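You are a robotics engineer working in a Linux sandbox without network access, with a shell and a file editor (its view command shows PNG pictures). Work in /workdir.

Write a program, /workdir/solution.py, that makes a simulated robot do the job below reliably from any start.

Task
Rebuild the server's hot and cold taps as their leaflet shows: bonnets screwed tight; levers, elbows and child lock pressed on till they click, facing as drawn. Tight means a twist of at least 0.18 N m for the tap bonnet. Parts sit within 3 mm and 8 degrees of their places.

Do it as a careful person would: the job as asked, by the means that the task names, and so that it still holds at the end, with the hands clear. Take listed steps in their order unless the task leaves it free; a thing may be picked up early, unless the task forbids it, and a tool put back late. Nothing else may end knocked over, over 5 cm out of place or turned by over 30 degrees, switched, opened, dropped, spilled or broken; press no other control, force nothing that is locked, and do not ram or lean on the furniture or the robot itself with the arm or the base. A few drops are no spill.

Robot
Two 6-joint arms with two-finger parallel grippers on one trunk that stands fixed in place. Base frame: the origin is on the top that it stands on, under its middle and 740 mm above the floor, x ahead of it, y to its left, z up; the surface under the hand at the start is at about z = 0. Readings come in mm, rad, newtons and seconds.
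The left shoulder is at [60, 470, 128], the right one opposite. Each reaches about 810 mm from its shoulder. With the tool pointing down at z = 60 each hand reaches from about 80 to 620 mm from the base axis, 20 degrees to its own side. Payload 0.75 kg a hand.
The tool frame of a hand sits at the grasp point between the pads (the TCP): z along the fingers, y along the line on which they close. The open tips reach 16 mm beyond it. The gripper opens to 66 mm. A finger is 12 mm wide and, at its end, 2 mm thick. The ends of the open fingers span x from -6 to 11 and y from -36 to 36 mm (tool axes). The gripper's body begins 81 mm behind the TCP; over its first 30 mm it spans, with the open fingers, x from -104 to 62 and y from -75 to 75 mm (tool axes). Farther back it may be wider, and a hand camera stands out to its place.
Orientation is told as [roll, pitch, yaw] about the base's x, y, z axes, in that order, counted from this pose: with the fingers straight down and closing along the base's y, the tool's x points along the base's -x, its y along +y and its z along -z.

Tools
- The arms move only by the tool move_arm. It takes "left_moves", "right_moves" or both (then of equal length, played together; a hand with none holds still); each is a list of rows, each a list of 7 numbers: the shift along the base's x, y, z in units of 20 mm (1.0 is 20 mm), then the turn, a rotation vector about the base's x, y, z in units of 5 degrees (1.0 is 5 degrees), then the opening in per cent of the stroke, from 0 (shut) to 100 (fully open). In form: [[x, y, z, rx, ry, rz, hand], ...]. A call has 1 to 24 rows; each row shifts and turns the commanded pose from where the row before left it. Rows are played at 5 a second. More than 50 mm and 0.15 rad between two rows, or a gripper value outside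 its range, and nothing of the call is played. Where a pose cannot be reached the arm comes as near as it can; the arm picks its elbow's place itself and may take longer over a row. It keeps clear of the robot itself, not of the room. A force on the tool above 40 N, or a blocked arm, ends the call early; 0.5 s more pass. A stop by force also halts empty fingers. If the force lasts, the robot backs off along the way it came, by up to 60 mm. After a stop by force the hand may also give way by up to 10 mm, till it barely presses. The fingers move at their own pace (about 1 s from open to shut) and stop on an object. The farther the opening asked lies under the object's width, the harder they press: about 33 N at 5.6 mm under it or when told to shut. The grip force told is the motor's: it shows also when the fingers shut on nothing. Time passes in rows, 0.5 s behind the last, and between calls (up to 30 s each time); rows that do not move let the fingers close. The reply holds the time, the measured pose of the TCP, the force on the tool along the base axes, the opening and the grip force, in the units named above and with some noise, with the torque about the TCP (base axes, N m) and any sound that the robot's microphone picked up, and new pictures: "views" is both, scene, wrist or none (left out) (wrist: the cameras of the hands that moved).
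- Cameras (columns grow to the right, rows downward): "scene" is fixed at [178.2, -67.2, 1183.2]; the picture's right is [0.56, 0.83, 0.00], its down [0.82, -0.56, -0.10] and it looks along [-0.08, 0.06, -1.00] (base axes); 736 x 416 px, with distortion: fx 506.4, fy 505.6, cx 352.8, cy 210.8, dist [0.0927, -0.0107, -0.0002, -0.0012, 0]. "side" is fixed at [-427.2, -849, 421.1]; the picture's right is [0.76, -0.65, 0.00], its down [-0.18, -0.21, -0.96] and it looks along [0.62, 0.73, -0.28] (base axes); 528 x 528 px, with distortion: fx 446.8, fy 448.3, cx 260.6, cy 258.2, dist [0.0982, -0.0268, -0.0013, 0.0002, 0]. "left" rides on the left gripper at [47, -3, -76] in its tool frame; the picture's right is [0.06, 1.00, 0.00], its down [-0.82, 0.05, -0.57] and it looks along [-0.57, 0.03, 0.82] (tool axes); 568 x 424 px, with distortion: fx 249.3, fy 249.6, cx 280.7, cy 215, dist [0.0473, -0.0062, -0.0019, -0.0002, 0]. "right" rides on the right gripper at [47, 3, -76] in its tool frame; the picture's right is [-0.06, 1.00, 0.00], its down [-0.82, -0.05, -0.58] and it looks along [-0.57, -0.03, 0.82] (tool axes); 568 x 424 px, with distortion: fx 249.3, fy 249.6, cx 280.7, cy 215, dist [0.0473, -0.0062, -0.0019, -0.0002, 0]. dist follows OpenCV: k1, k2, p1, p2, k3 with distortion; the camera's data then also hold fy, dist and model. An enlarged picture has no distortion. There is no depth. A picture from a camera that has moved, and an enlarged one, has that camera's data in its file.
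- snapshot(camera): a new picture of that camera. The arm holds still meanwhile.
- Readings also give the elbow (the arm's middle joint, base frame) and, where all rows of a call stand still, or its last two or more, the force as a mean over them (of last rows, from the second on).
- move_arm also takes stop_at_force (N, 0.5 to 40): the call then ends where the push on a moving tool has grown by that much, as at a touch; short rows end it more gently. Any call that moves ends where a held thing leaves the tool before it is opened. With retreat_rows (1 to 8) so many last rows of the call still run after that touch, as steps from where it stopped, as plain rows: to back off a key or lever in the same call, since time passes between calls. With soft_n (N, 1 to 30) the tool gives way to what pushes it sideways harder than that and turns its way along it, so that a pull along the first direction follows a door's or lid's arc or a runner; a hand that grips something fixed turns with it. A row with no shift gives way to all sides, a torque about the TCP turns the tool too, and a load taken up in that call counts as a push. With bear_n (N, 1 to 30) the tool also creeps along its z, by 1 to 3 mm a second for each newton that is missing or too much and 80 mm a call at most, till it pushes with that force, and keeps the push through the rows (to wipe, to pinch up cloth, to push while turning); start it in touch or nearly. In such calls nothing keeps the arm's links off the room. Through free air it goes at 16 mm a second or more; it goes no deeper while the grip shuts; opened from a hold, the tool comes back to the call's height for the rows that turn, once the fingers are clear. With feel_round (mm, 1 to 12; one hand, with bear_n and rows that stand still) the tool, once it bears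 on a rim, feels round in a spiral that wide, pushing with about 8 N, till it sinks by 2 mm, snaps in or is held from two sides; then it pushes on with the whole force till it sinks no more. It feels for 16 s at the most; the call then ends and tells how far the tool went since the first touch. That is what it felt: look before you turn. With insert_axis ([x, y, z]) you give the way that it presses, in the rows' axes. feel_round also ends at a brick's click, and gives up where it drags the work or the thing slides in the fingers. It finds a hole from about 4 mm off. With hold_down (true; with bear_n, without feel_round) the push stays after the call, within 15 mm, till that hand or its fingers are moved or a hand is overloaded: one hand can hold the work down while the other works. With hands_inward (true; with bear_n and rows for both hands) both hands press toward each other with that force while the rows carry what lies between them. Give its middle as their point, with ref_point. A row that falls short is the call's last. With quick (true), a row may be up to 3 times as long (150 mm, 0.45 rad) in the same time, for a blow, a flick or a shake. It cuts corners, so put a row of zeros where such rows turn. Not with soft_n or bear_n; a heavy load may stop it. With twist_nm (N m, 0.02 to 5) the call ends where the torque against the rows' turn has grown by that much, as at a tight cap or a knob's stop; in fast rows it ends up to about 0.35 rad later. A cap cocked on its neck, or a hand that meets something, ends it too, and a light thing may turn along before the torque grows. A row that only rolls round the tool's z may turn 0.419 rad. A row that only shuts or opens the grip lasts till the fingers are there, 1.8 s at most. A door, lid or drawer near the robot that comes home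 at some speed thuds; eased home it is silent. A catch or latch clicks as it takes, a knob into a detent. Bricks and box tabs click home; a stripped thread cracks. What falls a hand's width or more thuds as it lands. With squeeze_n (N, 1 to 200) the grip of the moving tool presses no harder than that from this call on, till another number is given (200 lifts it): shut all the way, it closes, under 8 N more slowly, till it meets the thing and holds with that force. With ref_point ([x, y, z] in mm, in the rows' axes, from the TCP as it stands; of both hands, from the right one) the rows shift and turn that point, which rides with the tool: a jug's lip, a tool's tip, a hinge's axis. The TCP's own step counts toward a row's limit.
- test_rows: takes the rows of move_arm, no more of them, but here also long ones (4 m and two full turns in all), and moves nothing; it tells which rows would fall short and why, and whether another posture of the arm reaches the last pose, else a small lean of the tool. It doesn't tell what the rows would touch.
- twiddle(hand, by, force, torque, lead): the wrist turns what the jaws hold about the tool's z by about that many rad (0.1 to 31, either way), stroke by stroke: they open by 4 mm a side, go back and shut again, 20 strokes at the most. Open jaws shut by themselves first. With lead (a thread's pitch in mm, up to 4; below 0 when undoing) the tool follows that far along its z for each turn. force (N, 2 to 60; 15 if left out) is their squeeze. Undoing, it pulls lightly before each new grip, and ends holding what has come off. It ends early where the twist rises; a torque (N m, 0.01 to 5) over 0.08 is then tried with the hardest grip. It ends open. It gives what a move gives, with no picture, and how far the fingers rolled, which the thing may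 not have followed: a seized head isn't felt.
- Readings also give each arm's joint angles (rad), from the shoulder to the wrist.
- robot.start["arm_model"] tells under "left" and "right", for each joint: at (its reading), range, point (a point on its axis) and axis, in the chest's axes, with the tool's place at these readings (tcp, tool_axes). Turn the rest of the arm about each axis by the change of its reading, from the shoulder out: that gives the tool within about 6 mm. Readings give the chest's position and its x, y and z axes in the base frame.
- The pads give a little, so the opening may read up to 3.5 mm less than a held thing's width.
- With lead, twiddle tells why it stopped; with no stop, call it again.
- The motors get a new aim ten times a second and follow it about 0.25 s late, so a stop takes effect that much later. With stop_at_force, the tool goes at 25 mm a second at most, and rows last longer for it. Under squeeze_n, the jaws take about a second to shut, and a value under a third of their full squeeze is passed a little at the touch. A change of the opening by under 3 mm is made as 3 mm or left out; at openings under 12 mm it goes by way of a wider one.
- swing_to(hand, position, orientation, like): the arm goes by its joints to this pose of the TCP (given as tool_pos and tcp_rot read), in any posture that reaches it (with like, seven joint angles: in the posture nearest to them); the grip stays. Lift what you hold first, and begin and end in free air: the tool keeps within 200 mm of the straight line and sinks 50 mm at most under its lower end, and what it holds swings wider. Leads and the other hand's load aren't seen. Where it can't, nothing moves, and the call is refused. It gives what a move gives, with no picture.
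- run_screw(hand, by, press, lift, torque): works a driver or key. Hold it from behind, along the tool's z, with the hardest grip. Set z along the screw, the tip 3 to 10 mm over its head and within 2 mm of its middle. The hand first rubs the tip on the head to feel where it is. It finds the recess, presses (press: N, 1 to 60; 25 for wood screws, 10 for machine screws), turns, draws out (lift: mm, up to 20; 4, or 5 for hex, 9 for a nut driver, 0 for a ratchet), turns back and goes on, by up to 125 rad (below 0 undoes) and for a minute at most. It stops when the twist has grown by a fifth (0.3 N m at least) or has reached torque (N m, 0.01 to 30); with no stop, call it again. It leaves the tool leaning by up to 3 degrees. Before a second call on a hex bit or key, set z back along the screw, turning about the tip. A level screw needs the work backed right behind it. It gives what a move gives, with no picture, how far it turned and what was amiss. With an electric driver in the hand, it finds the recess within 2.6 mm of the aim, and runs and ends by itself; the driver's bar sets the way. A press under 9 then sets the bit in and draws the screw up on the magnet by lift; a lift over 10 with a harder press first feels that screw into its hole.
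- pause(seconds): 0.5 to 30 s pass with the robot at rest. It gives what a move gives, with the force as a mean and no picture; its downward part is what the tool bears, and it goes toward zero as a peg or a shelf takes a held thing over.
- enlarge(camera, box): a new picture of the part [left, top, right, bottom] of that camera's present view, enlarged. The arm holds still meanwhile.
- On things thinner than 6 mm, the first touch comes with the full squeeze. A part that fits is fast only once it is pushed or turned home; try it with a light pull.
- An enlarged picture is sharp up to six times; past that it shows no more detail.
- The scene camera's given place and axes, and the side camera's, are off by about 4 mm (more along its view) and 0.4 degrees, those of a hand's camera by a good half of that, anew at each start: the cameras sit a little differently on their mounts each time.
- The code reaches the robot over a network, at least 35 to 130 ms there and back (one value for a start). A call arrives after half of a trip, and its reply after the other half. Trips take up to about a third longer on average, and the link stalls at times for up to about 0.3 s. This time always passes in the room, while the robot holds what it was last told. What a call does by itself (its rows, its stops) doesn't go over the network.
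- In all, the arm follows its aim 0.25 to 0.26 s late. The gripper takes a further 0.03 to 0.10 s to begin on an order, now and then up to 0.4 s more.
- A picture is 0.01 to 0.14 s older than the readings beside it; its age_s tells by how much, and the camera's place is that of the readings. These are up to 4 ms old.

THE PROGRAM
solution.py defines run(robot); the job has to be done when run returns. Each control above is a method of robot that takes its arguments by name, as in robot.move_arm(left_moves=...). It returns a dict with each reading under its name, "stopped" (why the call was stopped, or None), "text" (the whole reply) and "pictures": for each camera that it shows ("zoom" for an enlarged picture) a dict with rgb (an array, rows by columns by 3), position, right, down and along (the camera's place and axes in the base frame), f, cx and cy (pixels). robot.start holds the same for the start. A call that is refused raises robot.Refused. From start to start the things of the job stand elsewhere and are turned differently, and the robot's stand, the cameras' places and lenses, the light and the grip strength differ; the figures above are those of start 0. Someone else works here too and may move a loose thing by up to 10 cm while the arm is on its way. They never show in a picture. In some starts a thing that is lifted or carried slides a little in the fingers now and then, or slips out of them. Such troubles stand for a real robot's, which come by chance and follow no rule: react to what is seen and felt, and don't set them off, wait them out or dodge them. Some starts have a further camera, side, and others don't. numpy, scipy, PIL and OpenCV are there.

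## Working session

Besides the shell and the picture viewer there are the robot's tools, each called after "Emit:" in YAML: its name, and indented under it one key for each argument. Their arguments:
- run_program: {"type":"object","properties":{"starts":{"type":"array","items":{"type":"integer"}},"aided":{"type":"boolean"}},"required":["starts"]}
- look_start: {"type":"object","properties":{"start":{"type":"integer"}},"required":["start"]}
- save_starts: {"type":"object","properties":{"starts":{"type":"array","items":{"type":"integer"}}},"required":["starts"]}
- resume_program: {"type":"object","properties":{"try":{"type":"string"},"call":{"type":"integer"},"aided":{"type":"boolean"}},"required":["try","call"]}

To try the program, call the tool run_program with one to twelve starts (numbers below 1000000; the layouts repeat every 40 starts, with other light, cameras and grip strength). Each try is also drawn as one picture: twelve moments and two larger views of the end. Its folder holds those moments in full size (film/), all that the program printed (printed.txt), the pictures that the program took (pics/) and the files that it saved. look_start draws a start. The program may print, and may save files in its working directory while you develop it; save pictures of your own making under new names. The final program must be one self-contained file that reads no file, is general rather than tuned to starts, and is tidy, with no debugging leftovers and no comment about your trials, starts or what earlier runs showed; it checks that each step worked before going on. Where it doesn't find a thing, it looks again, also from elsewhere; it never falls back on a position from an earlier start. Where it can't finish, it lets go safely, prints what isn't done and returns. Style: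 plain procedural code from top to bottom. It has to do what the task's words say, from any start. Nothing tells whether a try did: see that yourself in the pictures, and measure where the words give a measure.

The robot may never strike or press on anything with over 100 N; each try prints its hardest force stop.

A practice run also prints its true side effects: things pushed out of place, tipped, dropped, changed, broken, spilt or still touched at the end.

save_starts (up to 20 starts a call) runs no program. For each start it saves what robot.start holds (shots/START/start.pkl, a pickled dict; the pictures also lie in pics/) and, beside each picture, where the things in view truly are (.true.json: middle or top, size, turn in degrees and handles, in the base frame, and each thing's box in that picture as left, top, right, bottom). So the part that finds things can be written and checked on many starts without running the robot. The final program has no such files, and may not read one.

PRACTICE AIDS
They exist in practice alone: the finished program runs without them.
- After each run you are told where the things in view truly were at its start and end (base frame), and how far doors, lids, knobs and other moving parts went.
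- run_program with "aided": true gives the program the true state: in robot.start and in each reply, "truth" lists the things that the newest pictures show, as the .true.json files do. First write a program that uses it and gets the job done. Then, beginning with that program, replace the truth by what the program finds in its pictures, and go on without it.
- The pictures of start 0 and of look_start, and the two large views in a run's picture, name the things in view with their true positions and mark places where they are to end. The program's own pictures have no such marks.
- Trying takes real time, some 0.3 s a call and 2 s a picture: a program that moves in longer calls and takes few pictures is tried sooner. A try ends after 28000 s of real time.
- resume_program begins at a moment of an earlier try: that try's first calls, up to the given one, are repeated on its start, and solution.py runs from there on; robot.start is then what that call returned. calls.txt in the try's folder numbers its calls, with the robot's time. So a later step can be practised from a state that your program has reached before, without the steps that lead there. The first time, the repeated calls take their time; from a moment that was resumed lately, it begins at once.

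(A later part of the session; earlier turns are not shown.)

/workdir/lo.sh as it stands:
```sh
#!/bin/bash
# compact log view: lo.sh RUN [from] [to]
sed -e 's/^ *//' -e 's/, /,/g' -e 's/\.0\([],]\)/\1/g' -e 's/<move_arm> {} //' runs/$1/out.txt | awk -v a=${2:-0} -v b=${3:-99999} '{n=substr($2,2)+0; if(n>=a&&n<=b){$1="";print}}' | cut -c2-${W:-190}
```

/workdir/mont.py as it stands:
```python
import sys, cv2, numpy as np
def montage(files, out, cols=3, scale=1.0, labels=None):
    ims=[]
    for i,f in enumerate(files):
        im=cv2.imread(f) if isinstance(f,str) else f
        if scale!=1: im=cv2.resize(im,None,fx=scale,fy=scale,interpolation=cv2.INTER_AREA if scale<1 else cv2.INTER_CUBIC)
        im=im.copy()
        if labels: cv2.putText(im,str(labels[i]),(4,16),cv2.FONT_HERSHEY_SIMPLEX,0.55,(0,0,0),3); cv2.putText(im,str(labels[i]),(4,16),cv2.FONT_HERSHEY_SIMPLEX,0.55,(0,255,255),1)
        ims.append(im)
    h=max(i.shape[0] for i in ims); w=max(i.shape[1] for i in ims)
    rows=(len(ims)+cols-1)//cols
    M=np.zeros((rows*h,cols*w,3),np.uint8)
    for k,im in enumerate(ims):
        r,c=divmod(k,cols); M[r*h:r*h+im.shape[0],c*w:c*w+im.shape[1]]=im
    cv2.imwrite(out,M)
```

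```bash
cd /workdir; for r in 1089 1090 1091 1092; do echo "--- $r"; W=175 ./lo.sh 069_start$r | grep -E "DROPPED|SEARCHED|GIVEN|==|put down|ASSEMBLED|closer|no drop|Error" | grep -v "closer spring\|closer stem" | awk '/GIVEN UP cup|STEP stem/{print; exit} {print}' | cut -c1-150 | head -42; done
```

```text
--- 1089
#51 SEARCHED all missing [] ['block[270,249,9] q0.69','spring[324,47,7] q0.70']
#54 closer cup[189,164,10] q0.82 -> ['cup[87,340,10] q0.81','cup[187,165,11] q1.08n'] pic1
#54 == cup[187,165,11] q1.08n side -1 left cost 0.6 0.0 sort [0,0,0] q [-1.2,0.1,2.1,0,0.9,0.1]
#71 DROPPED cup at [0,160,0] [([-77,203,10],92)]
#80 closer cup[187,166,11] q1.00 -> ['cup[87,340,10] q0.81'] pic5
#83 closer cup[87,340,10] q0.81 -> ['cup[85,340,10] q1.03n'] pic6
#83 == cup[85,340,10] q1.03n side 1 left cost 1.8 1.0 sort [0,15,0] q [-1.4,-0.3,2.6,-0,1,-0]
#101 DROPPED cup at [440,340,0] [([474,360,10],90)]
#110 closer cup[84,341,11] q1.00 -> [] pic10
#147 closer cup[-65,203,10] q0.46 up-0.0 -> ['cup[485,352,10] q0.67 up-0.0','cup[-66,202,10] q0.82 up-0.0n'] pic13
#147 SEARCHED ['cup'] missing [] ['cup[485,352,10] q0.67 up-0.0','cup[-66,202,10] q0.82 up-0.0n']
#147 == cup[-66,202,10] q0.82 up-0.0n side None left cost 9.2 4.0 sort [0,45,0] q [-1.5,0.2,2.3,-0.9,1.1,2.5]
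#168 put down [120,180,0] TRUE [110,183] z[0,20] yaw-157 tilt0
#171 closer cup[120,180,10] q1.00 -> ['cup[485,352,10] q0.67 up-0.0','cup[119,182,10] q1.07n'] pic18
#171 == cup[119,182,10] q1.07n side 1 left cost 0.5 0.0 sort [0,0,0] q [-1.4,0,2.2,-0,0.9,-0.1]
#189 DROPPED cup at [400,300,0] [([395,205,11],79)]
#197 closer cup[119,183,11] q1.00 -> ['cup[485,352,10] q0.67 up-0.0'] pic22
#200 closer cup[485,352,10] q0.67 up-0.0 -> [] pic23
#234 closer cup[485,352,10] q0.50 up-0.0 -> ['cup[401,200,10] q0.44 up-1.0'] pic26
#237 closer cup[401,200,10] q0.44 up-1.0 -> ['cup[404,201,10] q0.65 up-0.0n'] pic27
#243 closer cup[404,201,10] q0.65 up-0.0n -> [] pic28
#367 SEARCHED ['cup'] missing [] ['cup[404,202,10] q0.70 up-0.0n','cup[483,356,10] q0.70 up0.0n']
#367 == cup[404,202,10] q0.70 up-0.0n side None left cost 12.5 7.8 sort [0,38,0] q [-0.3,0.4,2,-1.3,0.9,2.3]
#393 put down [120,180,0] TRUE [110,182] z[0,20] yaw-147 tilt180
#396 closer cup[120,180,10] q1.00 -> ['cup[483,356,10] q0.70 up0.0n','cup[120,181,11] q0.70 up-1.0n'] pic33
#396 == cup[483,356,10] q0.70 up0.0n side None left cost 13.0 0.5 sort [0,-90,0] q [-0.3,0.4,1.7,-0,1,1.4]
#416 put down [431,335,10] TRUE [474,360] z[-4,24] yaw-4 tilt90
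#419 closer cup[440,340,10] q1.00 up0.0 -> ['cup[120,181,11] q0.70 up-1.0n'] pic38
#434 GIVEN UP cup
--- 1090
#63 SEARCHED all missing [] ['block[420,-231,9] q0.70','block[310,208,9] q0.57']
#63 == cup[209,-24,11] q1.05n side 1 left cost 0.5 0.0 sort [0,0,0] q [-1.3,0.7,1.2,0,1.2,0]
#83 DROPPED cup at [160,-140,0] [([137,-174,10],93)]
#92 closer cup[208,-24,10] q1.00 -> ['cup[446,-42,10] q0.88'] pic6
#98 closer cup[446,-42,10] q0.88 -> ['cup[444,-43,10] q1.04n'] pic7
#98 == cup[444,-43,10] q1.04n side -1 right cost 0.6 0.1 sort [0,-8,0] q [0.8,0.8,1,-0,1.2,0.1]
#116 DROPPED cup at [160,-180,0] [([137,-174,10],93)]
#125 closer cup[444,-43,10] q1.00 -> [] pic11
#152 SEARCHED ['cup'] missing [] ['cup[189,-221,10] q0.68 up-0.0','cup[132,-171,10] q0.68 up-0.0']
#155 closer cup[189,-221,10] q0.68 up-0.0 -> ['cup[131,-173,10] q0.76 up-0.0n','cup[189,-222,10] q0.72 up0.0n'] pic14
#155 == cup[131,-173,10] q0.76 up-0.0n side None right cost 11.6 3.2 sort [0,-60,0] q [1.5,-0.1,2.6,-1,0.3,-1.7]
#176 closer cup[130,-174,11] q1.00 up0.0 -> ['cup[189,-222,10] q0.72 up0.0n'] pic18
#176 == cup[189,-222,10] q0.72 up0.0n side None right cost 13.7 0.1 sort [0,90,0] q [1.1,-0,2.3,0,0.8,0.2]
#198 put down [131,-25,10] TRUE [145,-20] z[-4,23] yaw119 tilt93
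#205 closer cup[140,-20,10] q1.00 up0.0 -> [] pic23
#235 closer cup[132,-170,10] q0.50 up-0.0 -> ['cup[137,-20,10] q0.50 up-0.0'] pic26
#238 closer cup[137,-20,10] q0.50 up-0.0 -> ['cup[139,-21,10] q0.70 up-0.0n'] pic27
#305 SEARCHED ['cup'] missing [] ['cup[139,-21,10] q0.70 up-0.0n','cup[132,-173,10] q0.70 up0.0n']
#305 == cup[139,-21,10] q0.70 up-0.0n side None left cost 14.3 0.4 sort [0,-90,0] q [-1.4,0.6,1.3,0,1.2,1.2]
#328 put down [130,-40,10] TRUE [145,-39] z[-4,23] yaw-91 tilt93
#335 closer cup[140,-40,10] q1.00 up0.0 -> ['cup[132,-173,10] q0.70 up0.0n'] pic32
#335 == cup[132,-173,10] q0.70 up0.0n side None right cost 11.5 3.0 sort [0,-60,0] q [1.6,-0.1,2.6,-1,0.4,-1.6]
#356 closer cup[130,-174,11] q1.00 up0.0 -> [] pic36
#368 GIVEN UP cup
--- 1091
#49 SEARCHED all missing [] []
#53 closer cup[259,-49,10] q0.82 -> ['cup[52,-304,10] q0.83','cup[258,-46,11] q1.05n'] pic1
#53 == cup[258,-46,11] q1.05n side 1 right cost 0.5 0.1 sort [0,0,0] q [1.1,0.5,1.5,0,1.1,-0.4]
#73 DROPPED cup at [140,-20,0] [([117,11,10],93)]
#82 closer cup[259,-48,11] q1.00 -> ['cup[52,-304,10] q0.83'] pic5
#85 closer cup[52,-304,10] q0.83 -> ['cup[48,-298,10] q0.73n'] pic6
#85 == cup[48,-298,10] q0.73n side -1 right cost 0.7 0.2 sort [0,8,0] q [1.6,-0.2,2.6,0,0.9,0.1]
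#92 closer cup[48,-298,10] q0.73 -> [] pic8
#124 closer cup[125,10,10] q0.52 up0.0 -> ['cup[54,-221,10] q0.81'] pic11
#178 SEARCHED ['cup'] missing [] ['cup[54,-221,10] q0.81','cup[123,15,10] q0.70 up0.0n']
#181 closer cup[54,-221,10] q0.81 -> ['cup[123,15,10] q0.70 up0.0n','cup[50,-215,10] q0.80n'] pic12
#181 == cup[50,-215,10] q0.80n side -1 right cost 0.5 0.0 sort [0,0,0] q [1.6,-0.1,2.4,0,0.8,0]
#199 DROPPED cup at [20,-160,0] [([-16,-162,10],0)]
#208 closer cup[50,-216,14] q1.00 -> ['cup[123,15,10] q0.70 up0.0n','cup[-12,-155,10] q0.88n'] pic16
#208 == cup[-12,-155,10] q0.88n side -1 right cost 0.5 0.1 sort [0,0,0] q [1.8,0.1,2.1,-0,0.9,-0.6]
#228 DROPPED cup at [20,-160,0] [([-4,-69,10],93)]
#237 closer cup[-11,-159,13] q1.00 -> ['cup[123,15,10] q0.70 up0.0n'] pic20
#237 == cup[123,15,10] q0.70 up0.0n side None left cost 8.8 3.4 sort [0,45,0] q [-1.2,1,0.9,-0.5,1.9,2.4]
#260 put down [100,100,0] TRUE [93,100] z[0,20] yaw7 tilt0
#267 closer cup[100,100,10] q1.00 -> ['cup[99,101,10] q1.03n'] pic25
#267 == cup[99,101,10] q1.03n side 1 right cost 0.6 0.1 sort [0,-8,0] q [1.5,0.8,1,0,1.2,-0.1]
#296 closer cup[99,100,9] q1.00 -> ['cup[100,104,11] q1.07n'] pic29
#296 == cup[100,104,11] q1.07n side 1 left cost 0.6 0.1 sort [0,-8,0] q [-1.5,0.2,2.1,-0,0.8,0.1]
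#314 DROPPED cup at [100,100,0] [([51,241,10],93)]
#323 closer cup[100,105,12] q1.00 -> [] pic33
#355 closer cup[59,241,10] q0.53 up0.0 -> ['cup[4,-70,10] q0.49 up-0.0'] pic36
#361 closer cup[4,-70,10] q0.49 up-0.0 -> [] pic37
#728 SEARCHED ['cup'] missing ['cup'] ['cup[60,240,10] q0.70 up-0.0n']
#728 == cup[60,240,10] q0.70 up-0.0n side None left cost 14.3 0.2 sort [0,90,0] q [-1.6,-0.2,2.5,-0,0.8,0.6]
#750 put down [135,-9,10] TRUE [133,-1] z[-4,23] yaw-38 tilt93
#753 closer cup[140,0,10] q1.00 up0.0 -> ['cup[141,0,10] q0.68 up-0.0n'] pic42
#753 == cup[141,0,10] q0.68 up-0.0n side None left cost 9.1 2.8 sort [0,-52,0] q [-1.2,0.4,2,-1,0.6,-1.4]
#773 put down [260,-240,0] TRUE [255,-243] z[0,20] yaw-83 tilt0
#779 closer cup[260,-240,10] q1.00 -> ['cup[264,-240,11] q0.93n'] pic47
#779 == cup[264,-240,11] q0.93n side -1 right cost 0.5 0.0 sort [0,0,0] q [0.8,0.1,2.2,0,0.9,0.1]
#813 GIVEN UP cup
--- 1092
#49 SEARCHED all missing [] ['block[253,-228,9] q0.62','spring[274,8,11] q0.68','block[272,269,9] q0.58']
#52 closer cup[349,-155,10] q0.78 -> ['cup[373,147,10] q0.83','cup[348,-157,10] q1.06n'] pic1
#52 == cup[348,-157,10] q1.06n side -1 right cost 0.5 0.0 sort [0,0,0] q [0.8,0.4,1.7,-0,1,0]
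#69 DROPPED cup at [320,-340,0] [([324,-408,10],93)]
#80 closer cup[373,147,10] q0.83 -> ['cup[347,-157,9] q1.00','cup[373,148,10] q1.08n'] pic5
#80 == cup[373,148,10] q1.08n side 1 left cost 0.5 0.0 sort [0,0,0] q [-0.8,0.5,1.6,0,1.1,-0]
#97 DROPPED cup at [40,180,0] [([61,208,10],93)]
#106 closer cup[373,148,10] q1.00 -> ['cup[347,-157,9] q1.00'] pic9
#111 closer cup[347,-157,9] q1.00 -> [] pic10
#144 closer cup[329,-405,10] q0.46 up-1.0 -> [] pic13
#258 closer cup[62,205,10] q0.64 up-1.0n -> ['cup[325,-411,10] q0.70 up-0.0n','cup[62,205,10] q0.77 up-0.0n'] pic14
#258 SEARCHED ['cup'] missing [] ['cup[325,-411,10] q0.70 up-0.0n','cup[62,205,10] q0.77 up-0.0n']
#258 == cup[62,205,10] q0.77 up-0.0n side None left cost 9.2 4.0 sort [0,45,0] q [-1,0.2,2.4,-0.8,1.1,2.5]
#281 put down [180,180,0] TRUE [179,181] z[0,20] yaw-67 tilt0
#284 closer cup[180,180,10] q1.00 -> ['cup[325,-411,10] q0.70 up-0.0n','cup[181,179,11] q1.06n'] pic19
#284 == cup[181,179,11] q1.06n side 1 left cost 0.5 0.0 sort [0,0,0] q [-1.2,0.1,2.2,0,0.9,0.1]
#302 DROPPED cup at [40,180,0] [([106,270,10],90)]
#309 closer cup[181,180,11] q1.00 -> ['cup[325,-411,10] q0.70 up-0.0n'] pic23
#309 == cup[325,-411,10] q0.70 up-0.0n side None right cost 8.4 2.0 sort [0,-45,0] q [0,0.5,1.8,0.2,1.6,0.2]
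#332 put down [140,160,0] TRUE [136,167] z[0,20] yaw-38 tilt0
#338 closer cup[140,160,10] q1.00 -> ['cup[138,164,10] q1.06n'] pic28
#338 == cup[138,164,10] q1.06n side 1 left cost 0.5 0.0 sort [0,0,0] q [-1.3,0.1,2.2,0,0.9,-0]
#358 DROPPED cup at [40,180,0] [([42,82,10],90)]
#365 closer cup[138,165,10] q1.00 -> [] pic32
#399 closer cup[45,81,10] q0.56 up-0.0 -> ['cup[111,270,10] q0.53 up0.0','cup[43,79,10] q0.88 up0.0n'] pic35
#402 closer cup[111,270,10] q0.53 up0.0 -> ['cup[43,79,10] q0.88 up0.0n','cup[107,267,10] q0.71 up0.0n'] pic36
#402 SEARCHED ['cup'] missing [] ['cup[43,79,10] q0.88 up0.0n','cup[107,267,10] q0.71 up0.0n']
#402 == cup[107,267,10] q0.71 up0.0n side None left cost 16.8 2.2 sort [0,75,0] q [-1.3,-0.4,2.7,-0.1,0.5,0.3]
#421 put down [95,-9,10] TRUE [97,3] z[-4,23] yaw-29 tilt93
#428 closer cup[100,0,10] q1.00 up0.0 -> ['cup[43,79,10] q0.88 up0.0n'] pic41
#440 GIVEN UP cup
```

```bash
cd /workdir && cat sf.py; ./py sf.py 069_start1090 14,15,16,19,20,23,27,28 4 0.62
```

```text
import sys,cv2
from mont import montage
d=sys.argv[1]; d=d if '/' in d else 'runs/'+d
ks=[int(k) for k in sys.argv[2].split(',')]
montage([cv2.imread(f'{d}/fits/{k:03d}.jpg') for k in ks],'tmp/a.png',int(sys.argv[3]) if len(sys.argv)>3 else 3,float(sys.argv[4]) if len(sys.argv)>4 else 1,ks)
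```

View /workdir/tmp/a.png

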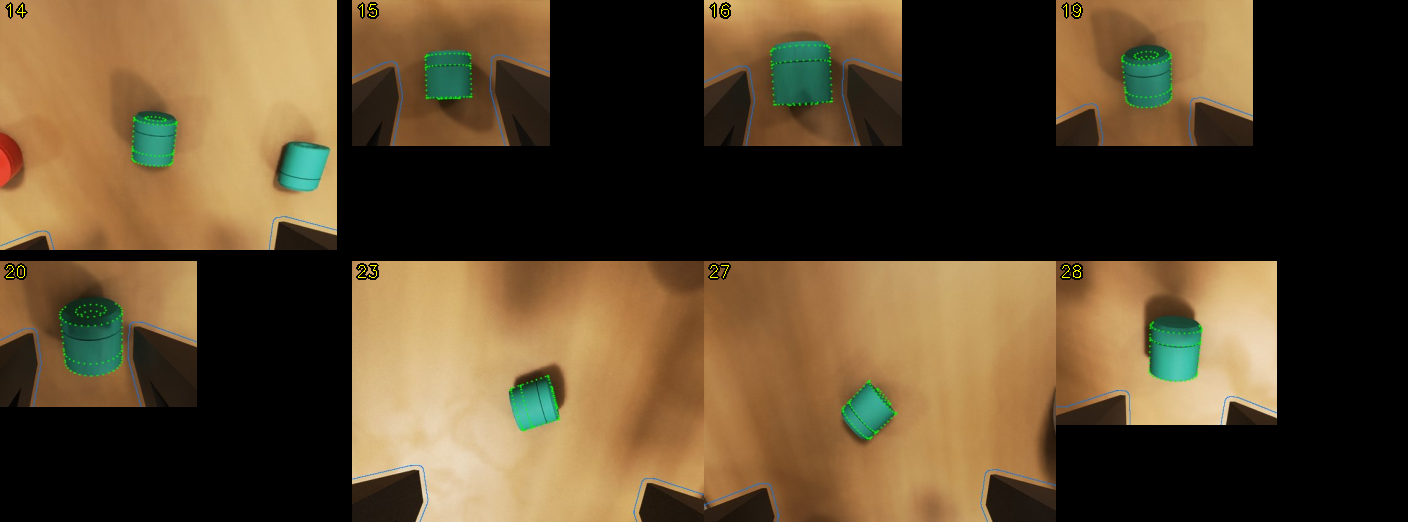

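```bash
cd /workdir && ls && wc -l src/*.py main.py && cat dropper.py && cat solution.py
```

```text
__pycache__
an.py
build.py
cases.py
dev.py
devrun.py
dropper.py
ds.py
ed.py
exp1.py
exp10.py
exp11.py
exp12.py
exp13.py
exp14.py
exp15.py
exp16.py
exp17.py
exp18.py
exp19.py
exp2.py
exp20.py
exp21.py
exp22.py
exp3.py
exp4.py
exp5.py
exp6.py
exp7.py
exp8.py
exp9.py
fixm.py
good_043.py
good_056.py
good_060.py
good_066.py
gv.py
harness.py
insp.py
jl.py
kin.py
lagfit.py
lg.py
lo.sh
low.py
main.py
mkat.py
mkck.py
mkclose.py
mkfol.py
mkinsp.py
mkscans.py
mktrav.py
mont.py
partm.py
pics
py
rp.py
rs.py
runs
sc.py
sf.py
sfit.py
shapefit.py
shots
sol.sh
solution.py
src
st12.py
start0
t1.py
t10.py
t100.py
t101.py
t102.py
t103.py
t104.py
t105.py
t106.py
t107.py
t108.py
t11.py
t12.py
t13.py
t14.py
t15.py
t16.py
t17.py
t18.py
t19.py
t2.py
t20.py
t21.py
t22.py
t23.py
t24.py
t25.py
t26.py
t27.py
t28.py
t29.py
t3.py
t30.py
t31.py
t32.py
t33.py
t34.py
t35.py
t36.py
t37.py
t38.py
t4.py
t40.py
t41.py
t41s.py
t42.py
t43.py
t5.py
t6.py
t60.py
t61.py
t62.py
t63.py
t64.py
t65.py
t66.py
t7.py
t70.py
t71.py
t72.py
t73.py
t74.py
t75.py
t76.py
t77.py
t78.py
t79.py
t8.py
t80.py
t81.py
t82.py
t83.py
t84.py
t85.py
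t86.py
t87.py
t88.py
t89.py
t9.py
t90.py
t91.py
t92.py
t93.py
t94.py
t95.py
t96.py
t97.py
t98.py
t99.py
tmp
vis.py
vs.py
   222 src/a_geometry.py
   174 src/b_models.py
   201 src/c_vision.py
   217 src/d_arms.py
   140 src/e_room.py
    91 src/f_calibration.py
   314 src/g_finding.py
   241 src/h_planning.py
   188 src/i_searching.py
   303 src/j_handling.py
   283 src/k_fastening.py
   141 src/l_job.py
  2516 main.py
  5031 total
"""dev only: lets parts fall on purpose, to practise finding and righting them"""
import sys; sys.path.insert(0,'/workdir')
import numpy as np, shutil, traceback, time, devrun, harness as H
from harness import P
def run(robot,drops,fit_them):
    shutil.copy('/workdir/main.py','main_used.py'); M=devrun.load_main('main_used.py')
    robot=H.Proxy(robot); devrun.instrument(M); H.STATE['stop']=None; devrun.LOOKS=10**6
    rng=np.random.default_rng(int(abs(robot.start['left_tool_pos'][0]*10+robot.start['right_tool_pos'][1]*70))); left=dict(drops); done=set()
    insert=M.insert; search=M.search; ktd=M.kinds_to_do; n=dict()
    def ins(job,plan):
        k=plan.part.kind; arm=plan.arm
        if left.get(k,0)>0:
            left[k]-=1; spots=M.free_spots(job,plan.part,plan.target.side); rng.shuffle(spots)
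            for spot in spots*5:
                a=rng.uniform(0,6.3); tilt=rng.uniform(25,55)*np.array([np.cos(a),np.sin(a),0])
                pose=M.swing(spot+[0,0,rng.uniform(70,130)],tilt); base=M.pointing(arm,spot+[0,0,rng.uniform(70,130)],0,rng.uniform(-90,90),M.PINCH)
                pose=M.swing(base[:3,3],tilt)@base
                if M.posture_costs(job,arm,pose[None],pose[None],30)[0]<6 and M.travel(job,arm,M.joints_for(arm,pose),load=M.load_of(plan)):
                    M.set_grip(job,arm,plan.way.width+25); M.take_readings(job,job.robot.pause(seconds=1.5)); M.set_grip(job,arm,0); M.scene_view(job)
                    t=sorted(H.truth(devrun.NAMES[k],spot),key=lambda t:np.linalg.norm(np.subtract(t['centre'],spot)))
                    P('DROPPED',k,'at',devrun.r0(spot),[(devrun.r0(x['centre']),x['tilt']) for x in t[:1]]); return False
            P('no drop pose')
        if fit_them: return insert(job,plan)
        P('READY',k); done.add(k); return False
    def srch(job,names,everywhere):
        if len(names)==1:
            n[names[0]]=n.get(names[0],0)+everywhere
            if n[names[0]]>1: P('GIVEN UP',names[0]); done.add(names[0]); return
        return search(job,names,everywhere)
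    def kinds(job):
        t=[k for k in ktd(job) if k in drops and k not in done]
        return t
    M.insert=ins; M.search=srch; M.kinds_to_do=kinds; asm=M.assemble
    def assemble(job):
        while kinds(job):
            k=kinds(job)[0]; M.kinds_to_do=lambda job:[x for x in kinds(job) if x==k]
            r=asm(job)
            if r: done.add(k)
    M.assemble=assemble
    try: M.run(robot)
    except Exception:
        e=traceback.format_exc(); P(e); print(e[-400:])
    P('END cpu %d'%time.process_time())
import sys; sys.path.insert(0,'/workdir')
import dropper
def run(robot): dropper.run(robot,{'cup':4,'stem':4,'spring':2},True)
```

```bash
cd /workdir && cat src/b_models.py src/c_vision.py
```

```text
# -------------------------------------------------------------------------------- the things
# The tap unit's frame lies on the top between the taps, with x toward the manifold and y toward
# the hot tap. A part's frame lies in the middle of its underside, turned as when it is fitted.

HOT, COLD = 1, -1
TAP_Y, POST_X, RIM_Z, MANIFOLD_Z = 48.0, 62.0, 82.0, 63.9
PEDESTAL = np.array([48.0, 0, 18])
COIL_PITCH = 2.9


def tap_unit():
    """Manifold and plate; then for each tap its body, post, pipe, label and screws."""
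    shape = [box((19.9, 84.85, 29.95), frame((59.9, 0, 33.95)), 5.5),
             box((64.3, 114.3, 2), frame((28.3, 0, 2)), 0.5)]
    for side in (HOT, COLD):
        y = side * TAP_Y
        label = [(45.7, 3.8), (58, 3.8), (58, 34.2), (45.7, 34.2), (45.7, 3.8)]
        shape += [
            turned([(21.5, 5.84), (34.5, 7.6)], [(21.5, 5.84)], (), frame((0, y, 0))),
            turned([(34.5, 7.6), (44, 15.17), (62.1, 15.17)], [(44, 15.17)],
                   [(49.9, -1), (50, 10.27)], frame((0, y, 0))),
            turned([(62.15, 19.12), (65.05, 19.12)], [(62.15, 19.12), (65.05, 19.12)],
                   [(0, 10.27)], frame((0, y, 0))),
            turned([(65.05, 13.82), (81.2, 13.82), (RIM_Z, 13)], [(80.6, 10.27)],
                   [(80.6, 10.27), (RIM_Z, 11.5)], frame((0, y, 0))),
            turned([(MANIFOLD_Z, 5.08), (74.3, 5.08)], [(MANIFOLD_Z, 5.08)], (),
                   frame((POST_X, y, 0))),
            turned([(13, 7.6), (40, 7.6)], [(40, 7.6)], (), frame((0, y, 50.75), (0, 90, 0))),
            drawn([(a, side * b, MANIFOLD_Z) for a, b in label])]
        shape += [turned([(4, 4.44), (5, 4.44)], [(5, 4.44)], (), frame((x, side * 104.25, 0)))
                  for x in (-26.35, 82.7)]
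    return shape


def lever_shape(with_peg):
    shape = [turned([(0, 11), (18.8, 11)], [(0, 11), (18.8, 11)]),
             box((12, 8.95, 5.25), frame((-21, 0, 5.2)), 1.4),
             box((11.8, 12.9, 5.35), frame((-40.05, 0, 5.15)), 3.6)]
    return shape + [turned([(18.8, 3), (24.8, 3), (25.8, 2)], [(25.8, 2)])] * with_peg


def elbow_shape():
    outlet = frame((0, 0, 20.5), (0, 90, 0))
    return [turned([(0.35, 8.95), (25, 8.95), (28, 5.9)], [(0.35, 8.95), (14, 8.95), (28, 5.9)],
                   [(14, 6), (14.1, -1)]),
            turned([(7, 6.2), (28.5, 6.2)], [(28.5, 6.2)], (), outlet),
            turned([(19.85, 8.9), (22, 8.9)], [(19.85, 8.9), (22, 8.9)], (), outlet)]


UNIT = tap_unit()
UNIT_MIDDLE = frame((30, 0, 50))

SHAPES = {
    "cup": [turned([(0, 8.4), (1.55, 9.93), (19.5, 9.93), (20, 9.5)],
                   [(1.55, 9.93), (6.15, 9.93), (19.5, 9.93), (20, 4.8), (18.45, 3.26)],
                   [(5.9, -1), (6, 3.26), (18.45, 3.26), (20, 4.8)])],
    "stem": [turned([(0, 3), (14.1, 3)], [(0, 3)]),
             turned([(14.1, 7), (16.7, 7)], [(14.1, 7), (16.7, 7)]),
             turned([(16.7, 3), (50.8, 3), (52, 1.8)], [(52, 1.8)])],
    "spring": [turned([(0.7, 6.5), (15, 6.5)], [(0.7, 6.5), (15.3, 6.2), (15.3, 5.05)],
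                      [(0, 5.05)])],
    "ring": [turned([(0.5, 18.4), (4.6, 18.4)],
                    [(0.5, 18.4), (4.6, 18.4), (4.5, 14.05), (0.5, 14.05)], [(0, 14.05)])],
    "bonnet": [turned([(0.4, 18.7), (19.5, 18.7), (19.6, 18.5), (22.4, 18.5)],
                      [(0.4, 18.7), (22.3, 18.5), (22.4, 4.05), (1.2, 14.4)],
                      [(0, 15.6), (19, 14.4), (19.1, 4.05)])],
    "elbow": elbow_shape(),
    "red lever": lever_shape(True),
    "blue lever": lever_shape(False),
    "block": [box((75, 28, 4), frame((0, 0, 4))),
              turned([(8, 16), (18, 16)], [(8, 16), (18, 16)], (), frame((48, 0, 0))),
              turned([(8, 3.5), (16, 3.5)], [(16, 3.5)]),
              turned([(8, 8.5), (18, 8.5)], [(8, 8.5), (18, 8.5), (18, 3.5)], (),
                     frame((-48, 0, 0)))],
    "leaflet": [box((1, 210, 152), frame((76, 0, 132), (0, 30, 0)))],
    "lock": [turned([(0.1, 9), (11.6, 9), (13.6, 7)], [(0.1, 9), (11.6, 9), (13.6, 7), (0, 4.3)],
                    [(8.5, 3.3), (8.6, -1)])],
}

# The edge of a finger near its tip as the hand's camera sees it; y counts from the pad.
FINGER_EDGE = np.array([(13.35, 13.05, -9.35), (8.42, 1.65, 15.97), (8.72, 0, 15.06),
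                        (-1.09, -0.1, 14.85), (-10.05, 2.43, -9.35)])
# Cuts through a finger: z, least and greatest x, inner and outer y.
FINGER_CUTS = np.array([(15.5, -1.1, 8.6, 0, 2), (-9.35, -10.05, 13.35, 2.4, 13.05),
                        (-35, -22.5, 22, 4.8, 23), (-50, -30, 30, 6, 28), (-78, -22, 22, 8, 28)])


def finger_points(points, width):
    return [(points + [0, width / 2, 0]) * [1, side, 1] for side in (1, -1)]


def hand_balls(width):
    """Balls (x, y, z, radius, margin) in the tool frame that cover the hand."""
    balls = []
    for z in (14.6, 12, 8.5, 4, -2, -9, -18, -30, -45, -64):
        low, high, inner, outer = (np.interp(-z, -FINGER_CUTS[:, 0], c) for c in FINGER_CUTS.T[1:])
        r = (outer - inner) / 2
        for x in np.linspace(low + r, high - r, 3):
            balls += [(x, side * (width / 2 + inner + r), z, r, (15 - z) / 25) for side in (1, -1)]
    balls += [(x, y, -90, 14, 4) for x in (-12, 12) for y in np.linspace(-64, 64, 8)]
    balls += [(x, y, z, 16, 5) for x, z in ((-92, -110), (-71, -123)) for y in (-8, 8)]
    balls += [(51, 0, -82, 12, 4), (33, 0, -84, 8, 4), (-45, 0, -122, 16, 5), (-8, 0, -115, 28, 5),
              (0, 0, -150, 32, 6), (0, 0, -195, 42, 8)]
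    return np.array(balls)


PINCH, TIP = np.array([3.7, 0, 14.0]), np.array([3.7, 0, 16.0])
UPRIGHT, LYING, INVERTED = (0, 0, 0), (0, 90, 0), (180, 0, 0)
ANY_HUE = (-180, 540)


def hold(point, width, turns=range(0, 360, 15), axis=(0, 0, 1), cost=0.0, aside=0.0):
    """Frames in a part, with y along the line on which the fingers close, and its width there."""
    frames = [frame(point, np.multiply(axis, turn)) @ frame((0, aside, 0)) for turn in turns]
    return Record(frames=frames, width=width, cost=cost)


def kind(sides, colour, rests, holds, seat, mouth, let_go, squeeze, **more):
    """colour: one or more ranges of its lightness, chroma and hue.
    rests: the ways it can rest on a top, as turns about its x, y and z; the usual ones lead.
    topples: slants from which it falls upright, for a part that can't be turned over otherwise.
    seat, mouth, let_go: its underside's height when home, at the first touch and when released.
    clear: the height from which it has to come straight down.
    stir, lead: the circling and the offset toward the camera with which it is put in.
    short: how far toward the shoulder it is aimed; on an edge, the arm gives way outward.
    lean: the most that the tool may lean while it is put in.
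    cant: how the tool is tipped for that, so that a finger inside it keeps off the stem.
    by_feel: whether it is held firmly, and felt onto its post where it sticks.
    opens: how much the fingers open to let it go.
    top: the height on it where it is pressed home, and the fingers' opening for that.
    """
    usual = dict(usual=1, topples=[], x=0.0, round=True, soft=False, clear=mouth, stir=0.6,
                 lead=0.0, short=0.0, lean=29, cant=np.eye(4), by_feel=False, opens=8, top=None,
                 grey=ANY_HUE in colour)
    return Record(sides=sides, colour=np.reshape(colour, (-1, 3, 2)), rests=rests, holds=holds,
                  seat=seat, mouth=mouth, let_go=let_go, squeeze=squeeze, **{**usual, **more})


def lever_kind(side, colour, tilt):
    return kind([side], colour, [UPRIGHT, (180, tilt, 0), (90, 0, -2.5), (-90, 0, 2.5)],
                [hold((0, 0, 9), 22, (0, 180, -15, 15, 165, 195)),
                 hold((-18, 0, 5.2), 10.5, (90, -90), (1, 0, 0), 0.5)],
                95, 108.2, 97, 15, round=False, top=(18.8, 13), topples=[(0, -52, 0), (0, -66, 0)])


# In the leaflet's order.
KINDS = {
    "cup": kind([HOT, COLD], [(15, 101), (12, 150), (160, 215), (1, 25), (4, 150), (135, 225)],
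                [UPRIGHT, LYING, INVERTED],
                [hold((0, 0, 15), 19.8)], 50, RIM_Z, 73, 5, soft=True, stir=1.2, lead=0.7),
    "stem": kind([HOT, COLD], [(0, 72), (0, 19), ANY_HUE], [UPRIGHT, (0, 96.7, 0)],
                 [hold((0, 0, 32), 6), hold((0, 0, 45), 6, cost=0.5)], 56, 70, 60, 10, clear=RIM_Z,
                 lean=59),
    "spring": kind([HOT, COLD], [(0, 101), (0, 24), ANY_HUE], [UPRIGHT, LYING],
                   [hold((0, 0, 9.5), 12.6)], 72.7, 108, 90, 8, usual=2, lean=59),
    "ring": kind([HOT, COLD], [(0, 55), (0, 15), ANY_HUE], [UPRIGHT],
                 [hold((0, 0, 2.8), 5.3, aside=15.75), hold((0, 0, 4.2), 5.3, cost=3, aside=15.75)],
                 66, 84, 82.3, 10, clear=108, opens=3, stir=0,
                 cant=swing(PINCH - [0, 15.75, 0], (6, 0, 0))),
    "bonnet": kind([HOT, COLD], [(48, 101), (0, 27), ANY_HUE], [UPRIGHT, LYING, INVERTED],
                   [hold((0, 0, 12), 37)], 71, 88, 78, 12, clear=108),
    "elbow": kind([HOT, COLD], [(15, 90), (46, 150), (39, 68), (70, 101), (60, 150), (39, 98)],
                  [(90, 0, -5.3), (-90, 0, 5.3), UPRIGHT, (0, 37, 0), (180, 3, 0)],
                  [hold((0, 0, 15), 18, (0, 180)), hold((9.9, 0, 20.35), 37.8, (90, 270), cost=2),
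                   hold((0, 0, 14), 28, (90, -90), (1, 0, 0), 2)],
                  64, 76, 67, 6, usual=2, x=POST_X, round=False, soft=True, short=1.0,
                  by_feel=True, top=(28, 0)),
    "red lever": lever_kind(HOT, [(15, 95), (22, 150), (5, 43)], 17),
    "blue lever": lever_kind(COLD, [(10, 101), (11, 150), (240, 305)], 12),
    "lock": kind([HOT], [(45, 101), (14, 150), (88, 120), (30, 101), (48, 150), (70, 120)],
                 [UPRIGHT, LYING, INVERTED], [hold((0, 0, 6.5), 18)], 114, 121, 116, 12,
                 top=(13.6, 0)),
}

# ---------------------------------------------------------------------------------- pictures

def camera_pose(picture):
    u, _, v = np.linalg.svd(np.array([picture["right"], picture["down"], picture["along"]]).T)
    return pose_of(u @ v, picture["position"])


def shrunk(picture, f):
    """A picture with no longer a focal length than f: its edges are crisper, its grain is less."""
    share = min(f / picture["f"], 1.0)
    rgb = cv2.resize(picture["rgb"], None, fx=share, fy=share, interpolation=cv2.INTER_AREA)
    centre = {key: (picture[key] + 0.5) * share - 0.5 for key in ("cx", "cy")}
    return {**picture, **centre, "rgb": rgb, "f": picture["f"] * share}


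def make_view(picture, pose=None):
    """An undistorted picture in Lab colours, with its camera and a mask of what to ignore."""
    rgb, f = picture["rgb"], picture["f"]
    centre = np.array([picture["cx"], picture["cy"]])
    mask = np.zeros(rgb.shape[:2], np.uint8)
    if "dist" in picture:
        given = np.array([[f, 0, centre[0]], [0, picture.get("fy", f), centre[1]], [0, 0, 1]])
        square = np.array([[f, 0, centre[0]], [0, f, centre[1]], [0, 0, 1]])
        x, y = cv2.initUndistortRectifyMap(given, np.array(picture["dist"], float), None, square,
                                           rgb.shape[1::-1], cv2.CV_32FC1)
        rgb = cv2.remap(rgb, x, y, cv2.INTER_LINEAR, None, cv2.BORDER_REPLICATE)
        mask = cv2.remap(mask, x, y, cv2.INTER_NEAREST, None, cv2.BORDER_CONSTANT, 1)
    smooth = cv2.GaussianBlur(rgb.astype(np.float32) / 255, (0, 0), 0.8)
    return Record(rgb=rgb, lab=cv2.cvtColor(smooth, cv2.COLOR_RGB2Lab), f=f, centre=centre,
                  pose=camera_pose(picture) if pose is None else pose, size=rgb.shape[1::-1],
                  mask=mask, responses={})


def pixels(view, points):
    p = apply(inv(view.pose), points)
    return p[..., :2] / np.maximum(p[..., 2:], 1.0) * view.f + view.centre


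def on_plane(view, pixel, height):
    """Where the ray through a pixel meets a level plane."""
    ray = view.pose[:3, :3] @ np.r_[(np.asarray(pixel) - view.centre) / view.f, 1]
    return view.pose[:3, 3] + ray * (height - view.pose[2, 3]) / min(ray[2], -1e-3)


def in_sight(view, points):
    u = pixels(view, points)
    seen = (u > 3).all(1) & (u < np.array(view.size) - 4).all(1)
    seen[seen] = view.mask[u[seen, 1].astype(int), u[seen, 0].astype(int)] == 0
    return seen


def mask_out(view, points, margin):
    """Ignores the convex hull of some points, widened by a margin in pixels."""
    hull = cv2.convexHull(np.clip(pixels(view, points), -9000, 9000).astype(np.int32))
    cv2.fillConvexPoly(view.mask, hull, 1)
    cv2.polylines(view.mask, [hull], True, 1, 2 * int(np.ceil(margin)) + 1)


def outline(view, shape, pose, step, screens=()):
    """The visible edge points of a shape and their directions, in the shape's frame."""
    eye = apply(inv(pose), view.pose[:3, 3])
    points, directions = (np.vstack(x) for x in zip(*(edges_of(p, eye, step) for p in shape)))
    seen = in_sight(view, apply(pose, points))
    seen[seen] = ~hidden_by(shape + placed(screens, inv(pose)), points[seen], eye)
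    return points[seen], directions[seen]


def pixel_normals(view, pose, points, directions):
    u = pixels(view, apply(pose, points))
    t = unit(pixels(view, apply(pose, points + 0.05 * directions)) - u)
    return u, np.c_[-t[:, 1], t[:, 0]]


def shade_gain(lightness):
    """How much more a step in colour counts in deep shade."""
    return np.clip(32 / (lightness + 1), 1, 3)


def nearest_edges(view, u, normals, width):
    """For each pixel the offset along its normal to the likeliest edge, and a weight."""
    pitch = max(0.5, width / 5)
    offsets = np.arange(-16, 17) * pitch
    image = view.lab if pitch < 1.3 else cv2.GaussianBlur(view.lab, (0, 0), 0.6 * pitch)
    profile = 0
    for aside in (-1.5, 0, 1.5):
        start = u + aside * np.c_[normals[:, 1], -normals[:, 0]]
        at = (start[:, None] + offsets[:, None] * normals[:, None]).astype(np.float32)
        profile += cv2.remap(image, at, None, cv2.INTER_LINEAR, None, cv2.BORDER_REPLICATE) / 3
    slope = norm(profile[:, 2:] - profile[:, :-2], axis=2) / (2 * min(pitch, 1.3))
    before, here, after, offsets = slope[:, :-2], slope[:, 1:-1], slope[:, 2:], offsets[2:-2]
    strength = here * shade_gain(profile[:, 2:-2, 0])
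    score = (here >= before) * (here >= after) * np.minimum(strength, 12)
    score = score * np.exp(-0.5 * (offsets / (1.5 * width)) ** 2)
    best = np.arange(len(u)), score.argmax(1)
    a, b, c = before[best], here[best], after[best]
    fine = np.clip(0.5 * (a - c) / np.minimum(a - 2 * b + c, -1e-6), -0.5, 0.5)
    weight = (score[best] > 0) * strength[best] ** 2 / (strength[best] ** 2 + 1.5 ** 2)
    return offsets[best[1]] + pitch * fine, weight


def fit(view, shape, pose, about, spread, start=None, widths=(6, 4, 2.5, 1.5, 1, 1), step=1.0,
        screens=()):
    """Moves a shape from its expected pose till its outline lies on the picture's edges.

    The spread (3 x mm, 3 x degrees) tells how well that pose is known, along and round the axes
    of the frame `about`. The quality is the share of the outline that found an edge.
    """
    local = inv(about) @ pose
    shape = placed(shape, local)
    now = about if start is None else start @ inv(local)
    prior = np.diag(np.r_[spread[:3], np.radians(spread[3:])] ** -2.0)
    for i, width in enumerate(widths):
        if i % 2 == 0 or i == len(widths) - 1:
            points, directions = outline(view, shape, now, step, screens)
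        if len(points) < 8:
            return Record(pose=pose, quality=0.0, count=0, covariance=inv(prior))
        u, normals = pixel_normals(view, now, points, directions)
        offset, weight = nearest_edges(view, u, normals, width)
        seen_from = inv(view.pose) @ now
        p = apply(seen_from, points)
        pull = np.c_[normals, -np.sum(normals * p[:, :2], 1) / p[:, 2]] * view.f / p[:, 2:]
        pull = pull @ seen_from[:3, :3]
        jacobian = np.c_[pull, np.cross(points, pull)]
        so_far, x = six_of(inv(about) @ now), np.zeros(6)
        for scale in (width, width, width / 2, width / 2, width / 2):
            w = weight / (1 + ((offset - jacobian @ x) / scale) ** 2) ** 2 / (2 * width ** 2)
            information = jacobian.T @ (jacobian * w[:, None]) + prior
            x = np.linalg.solve(information, jacobian.T @ (w * offset) - prior @ so_far)
        now = now @ motion(x)
    quality = float(np.mean(weight * np.exp(-0.5 * (offset - jacobian @ x) ** 2)))
    return Record(pose=now @ local, quality=quality, count=len(points),
                  covariance=inv(information))


def edge_responses(view, shrink):
    """How much each pixel of the shrunk picture looks like an edge, for eight directions."""
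    if shrink not in view.responses:
        image = cv2.resize(view.lab, None, fx=1 / shrink, fy=1 / shrink,
                           interpolation=cv2.INTER_AREA)
        gx, gy = cv2.Sobel(image, -1, 1, 0) / 8, cv2.Sobel(image, -1, 0, 1) / 8
        xx, xy, yy = (gx * gx).sum(2), (gx * gy).sum(2), (gy * gy).sum(2)
        layers, faint = [], (3 / shade_gain(image[..., 0])) ** 2
        for a in np.arange(8) * np.pi / 8:
            c, s = float(np.cos(a)), float(np.sin(a))
            energy = np.maximum(c * c * xx + 2 * c * s * xy + s * s * yy, 0)
            r = (energy / (xx + yy + 1e-6)) ** 4 * energy / (energy + faint)
            layers.append(cv2.GaussianBlur(r, (0, 0), 0.9) - 0.7 * cv2.GaussianBlur(r, (0, 0), 5))
        view.responses[shrink] = np.array(layers)
    return view.responses[shrink]


def best_shift(view, shape, pose, reach, shrink, step, screens=()):
    """Slides an outline over the picture by up to `reach` pixels: best score and its shift."""
    points, directions = outline(view, shape, pose, step, screens)
    if len(points) < 8:
        return 0.0, np.zeros(2)
    u, normals = pixel_normals(view, pose, points, directions)
    n = int(reach / shrink) + 1
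    responses = edge_responses(view, shrink)
    heeded = cv2.resize(view.mask, responses.shape[:0:-1], interpolation=cv2.INTER_NEAREST) == 0
    padded = np.pad(responses * heeded, ((0, 0), (n, n + 1), (n, n + 1)))
    layer = np.round(np.arctan2(normals[:, 1], normals[:, 0]) / np.pi * 8).astype(int) % 8
    corner = np.round((u + 0.5) / shrink - 0.5).astype(int)
    score = sum(padded[k, y:y + 2 * n + 1, x:x + 2 * n + 1] for k, (x, y) in zip(layer, corner))
    y, x = np.unravel_index(score.argmax(), score.shape)
    return float(score.max()) / (len(points) + 10), shrink * np.array([x - n, y - n], float)


def swung(view, pose, point, shift):
    """A pose turned about the camera so that a point of it moves by some pixels."""
    eye = view.pose[:3, 3]
    ray = view.pose[:3, :3] @ np.r_[(pixels(view, point) + shift - view.centre) / view.f, 1]
    turn = np.degrees(np.cross(unit(point - eye), unit(ray)))
    return swing(eye, turn) @ pose


def slid(view, pose, point, shift):
    """A pose shifted level so that a point of it moves by some pixels."""
    return frame(on_plane(view, pixels(view, point) + shift, point[2]) - point) @ pose


def scale_at(view, point):
    """Pixels to the mm."""
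    return view.f / max(apply(inv(view.pose), point)[2], 30.0)


def locate(view, shape, poses, reach, grain, spread, screens=(), keep=2):
    """The best fit of a shape within some reach of any of some poses, sought at some grain."""
    centre, trials = middle_of(shape), []
    for pose in poses:
        middle = apply(pose, centre)
        scale = scale_at(view, middle)
        shrink = int(np.clip(round(grain * scale), 1, 6))
        score, shift = best_shift(view, shape, pose, reach * scale, shrink, 1.5 * grain, screens)
        trials.append((score, slid(view, pose, middle, shift), shrink))
    trials.sort(key=lambda trial: -trial[0])
    fits = [fit(view, shape, pose, frame(apply(pose, centre)), spread, None,
                np.maximum(shrink * np.array([2, 1.5, 1, 0.6, 0, 0]), 1), grain, screens)
            for _, pose, shrink in trials[:keep]]
    return max(fits, key=lambda found: found.quality * min(found.count / 30, 1))
```

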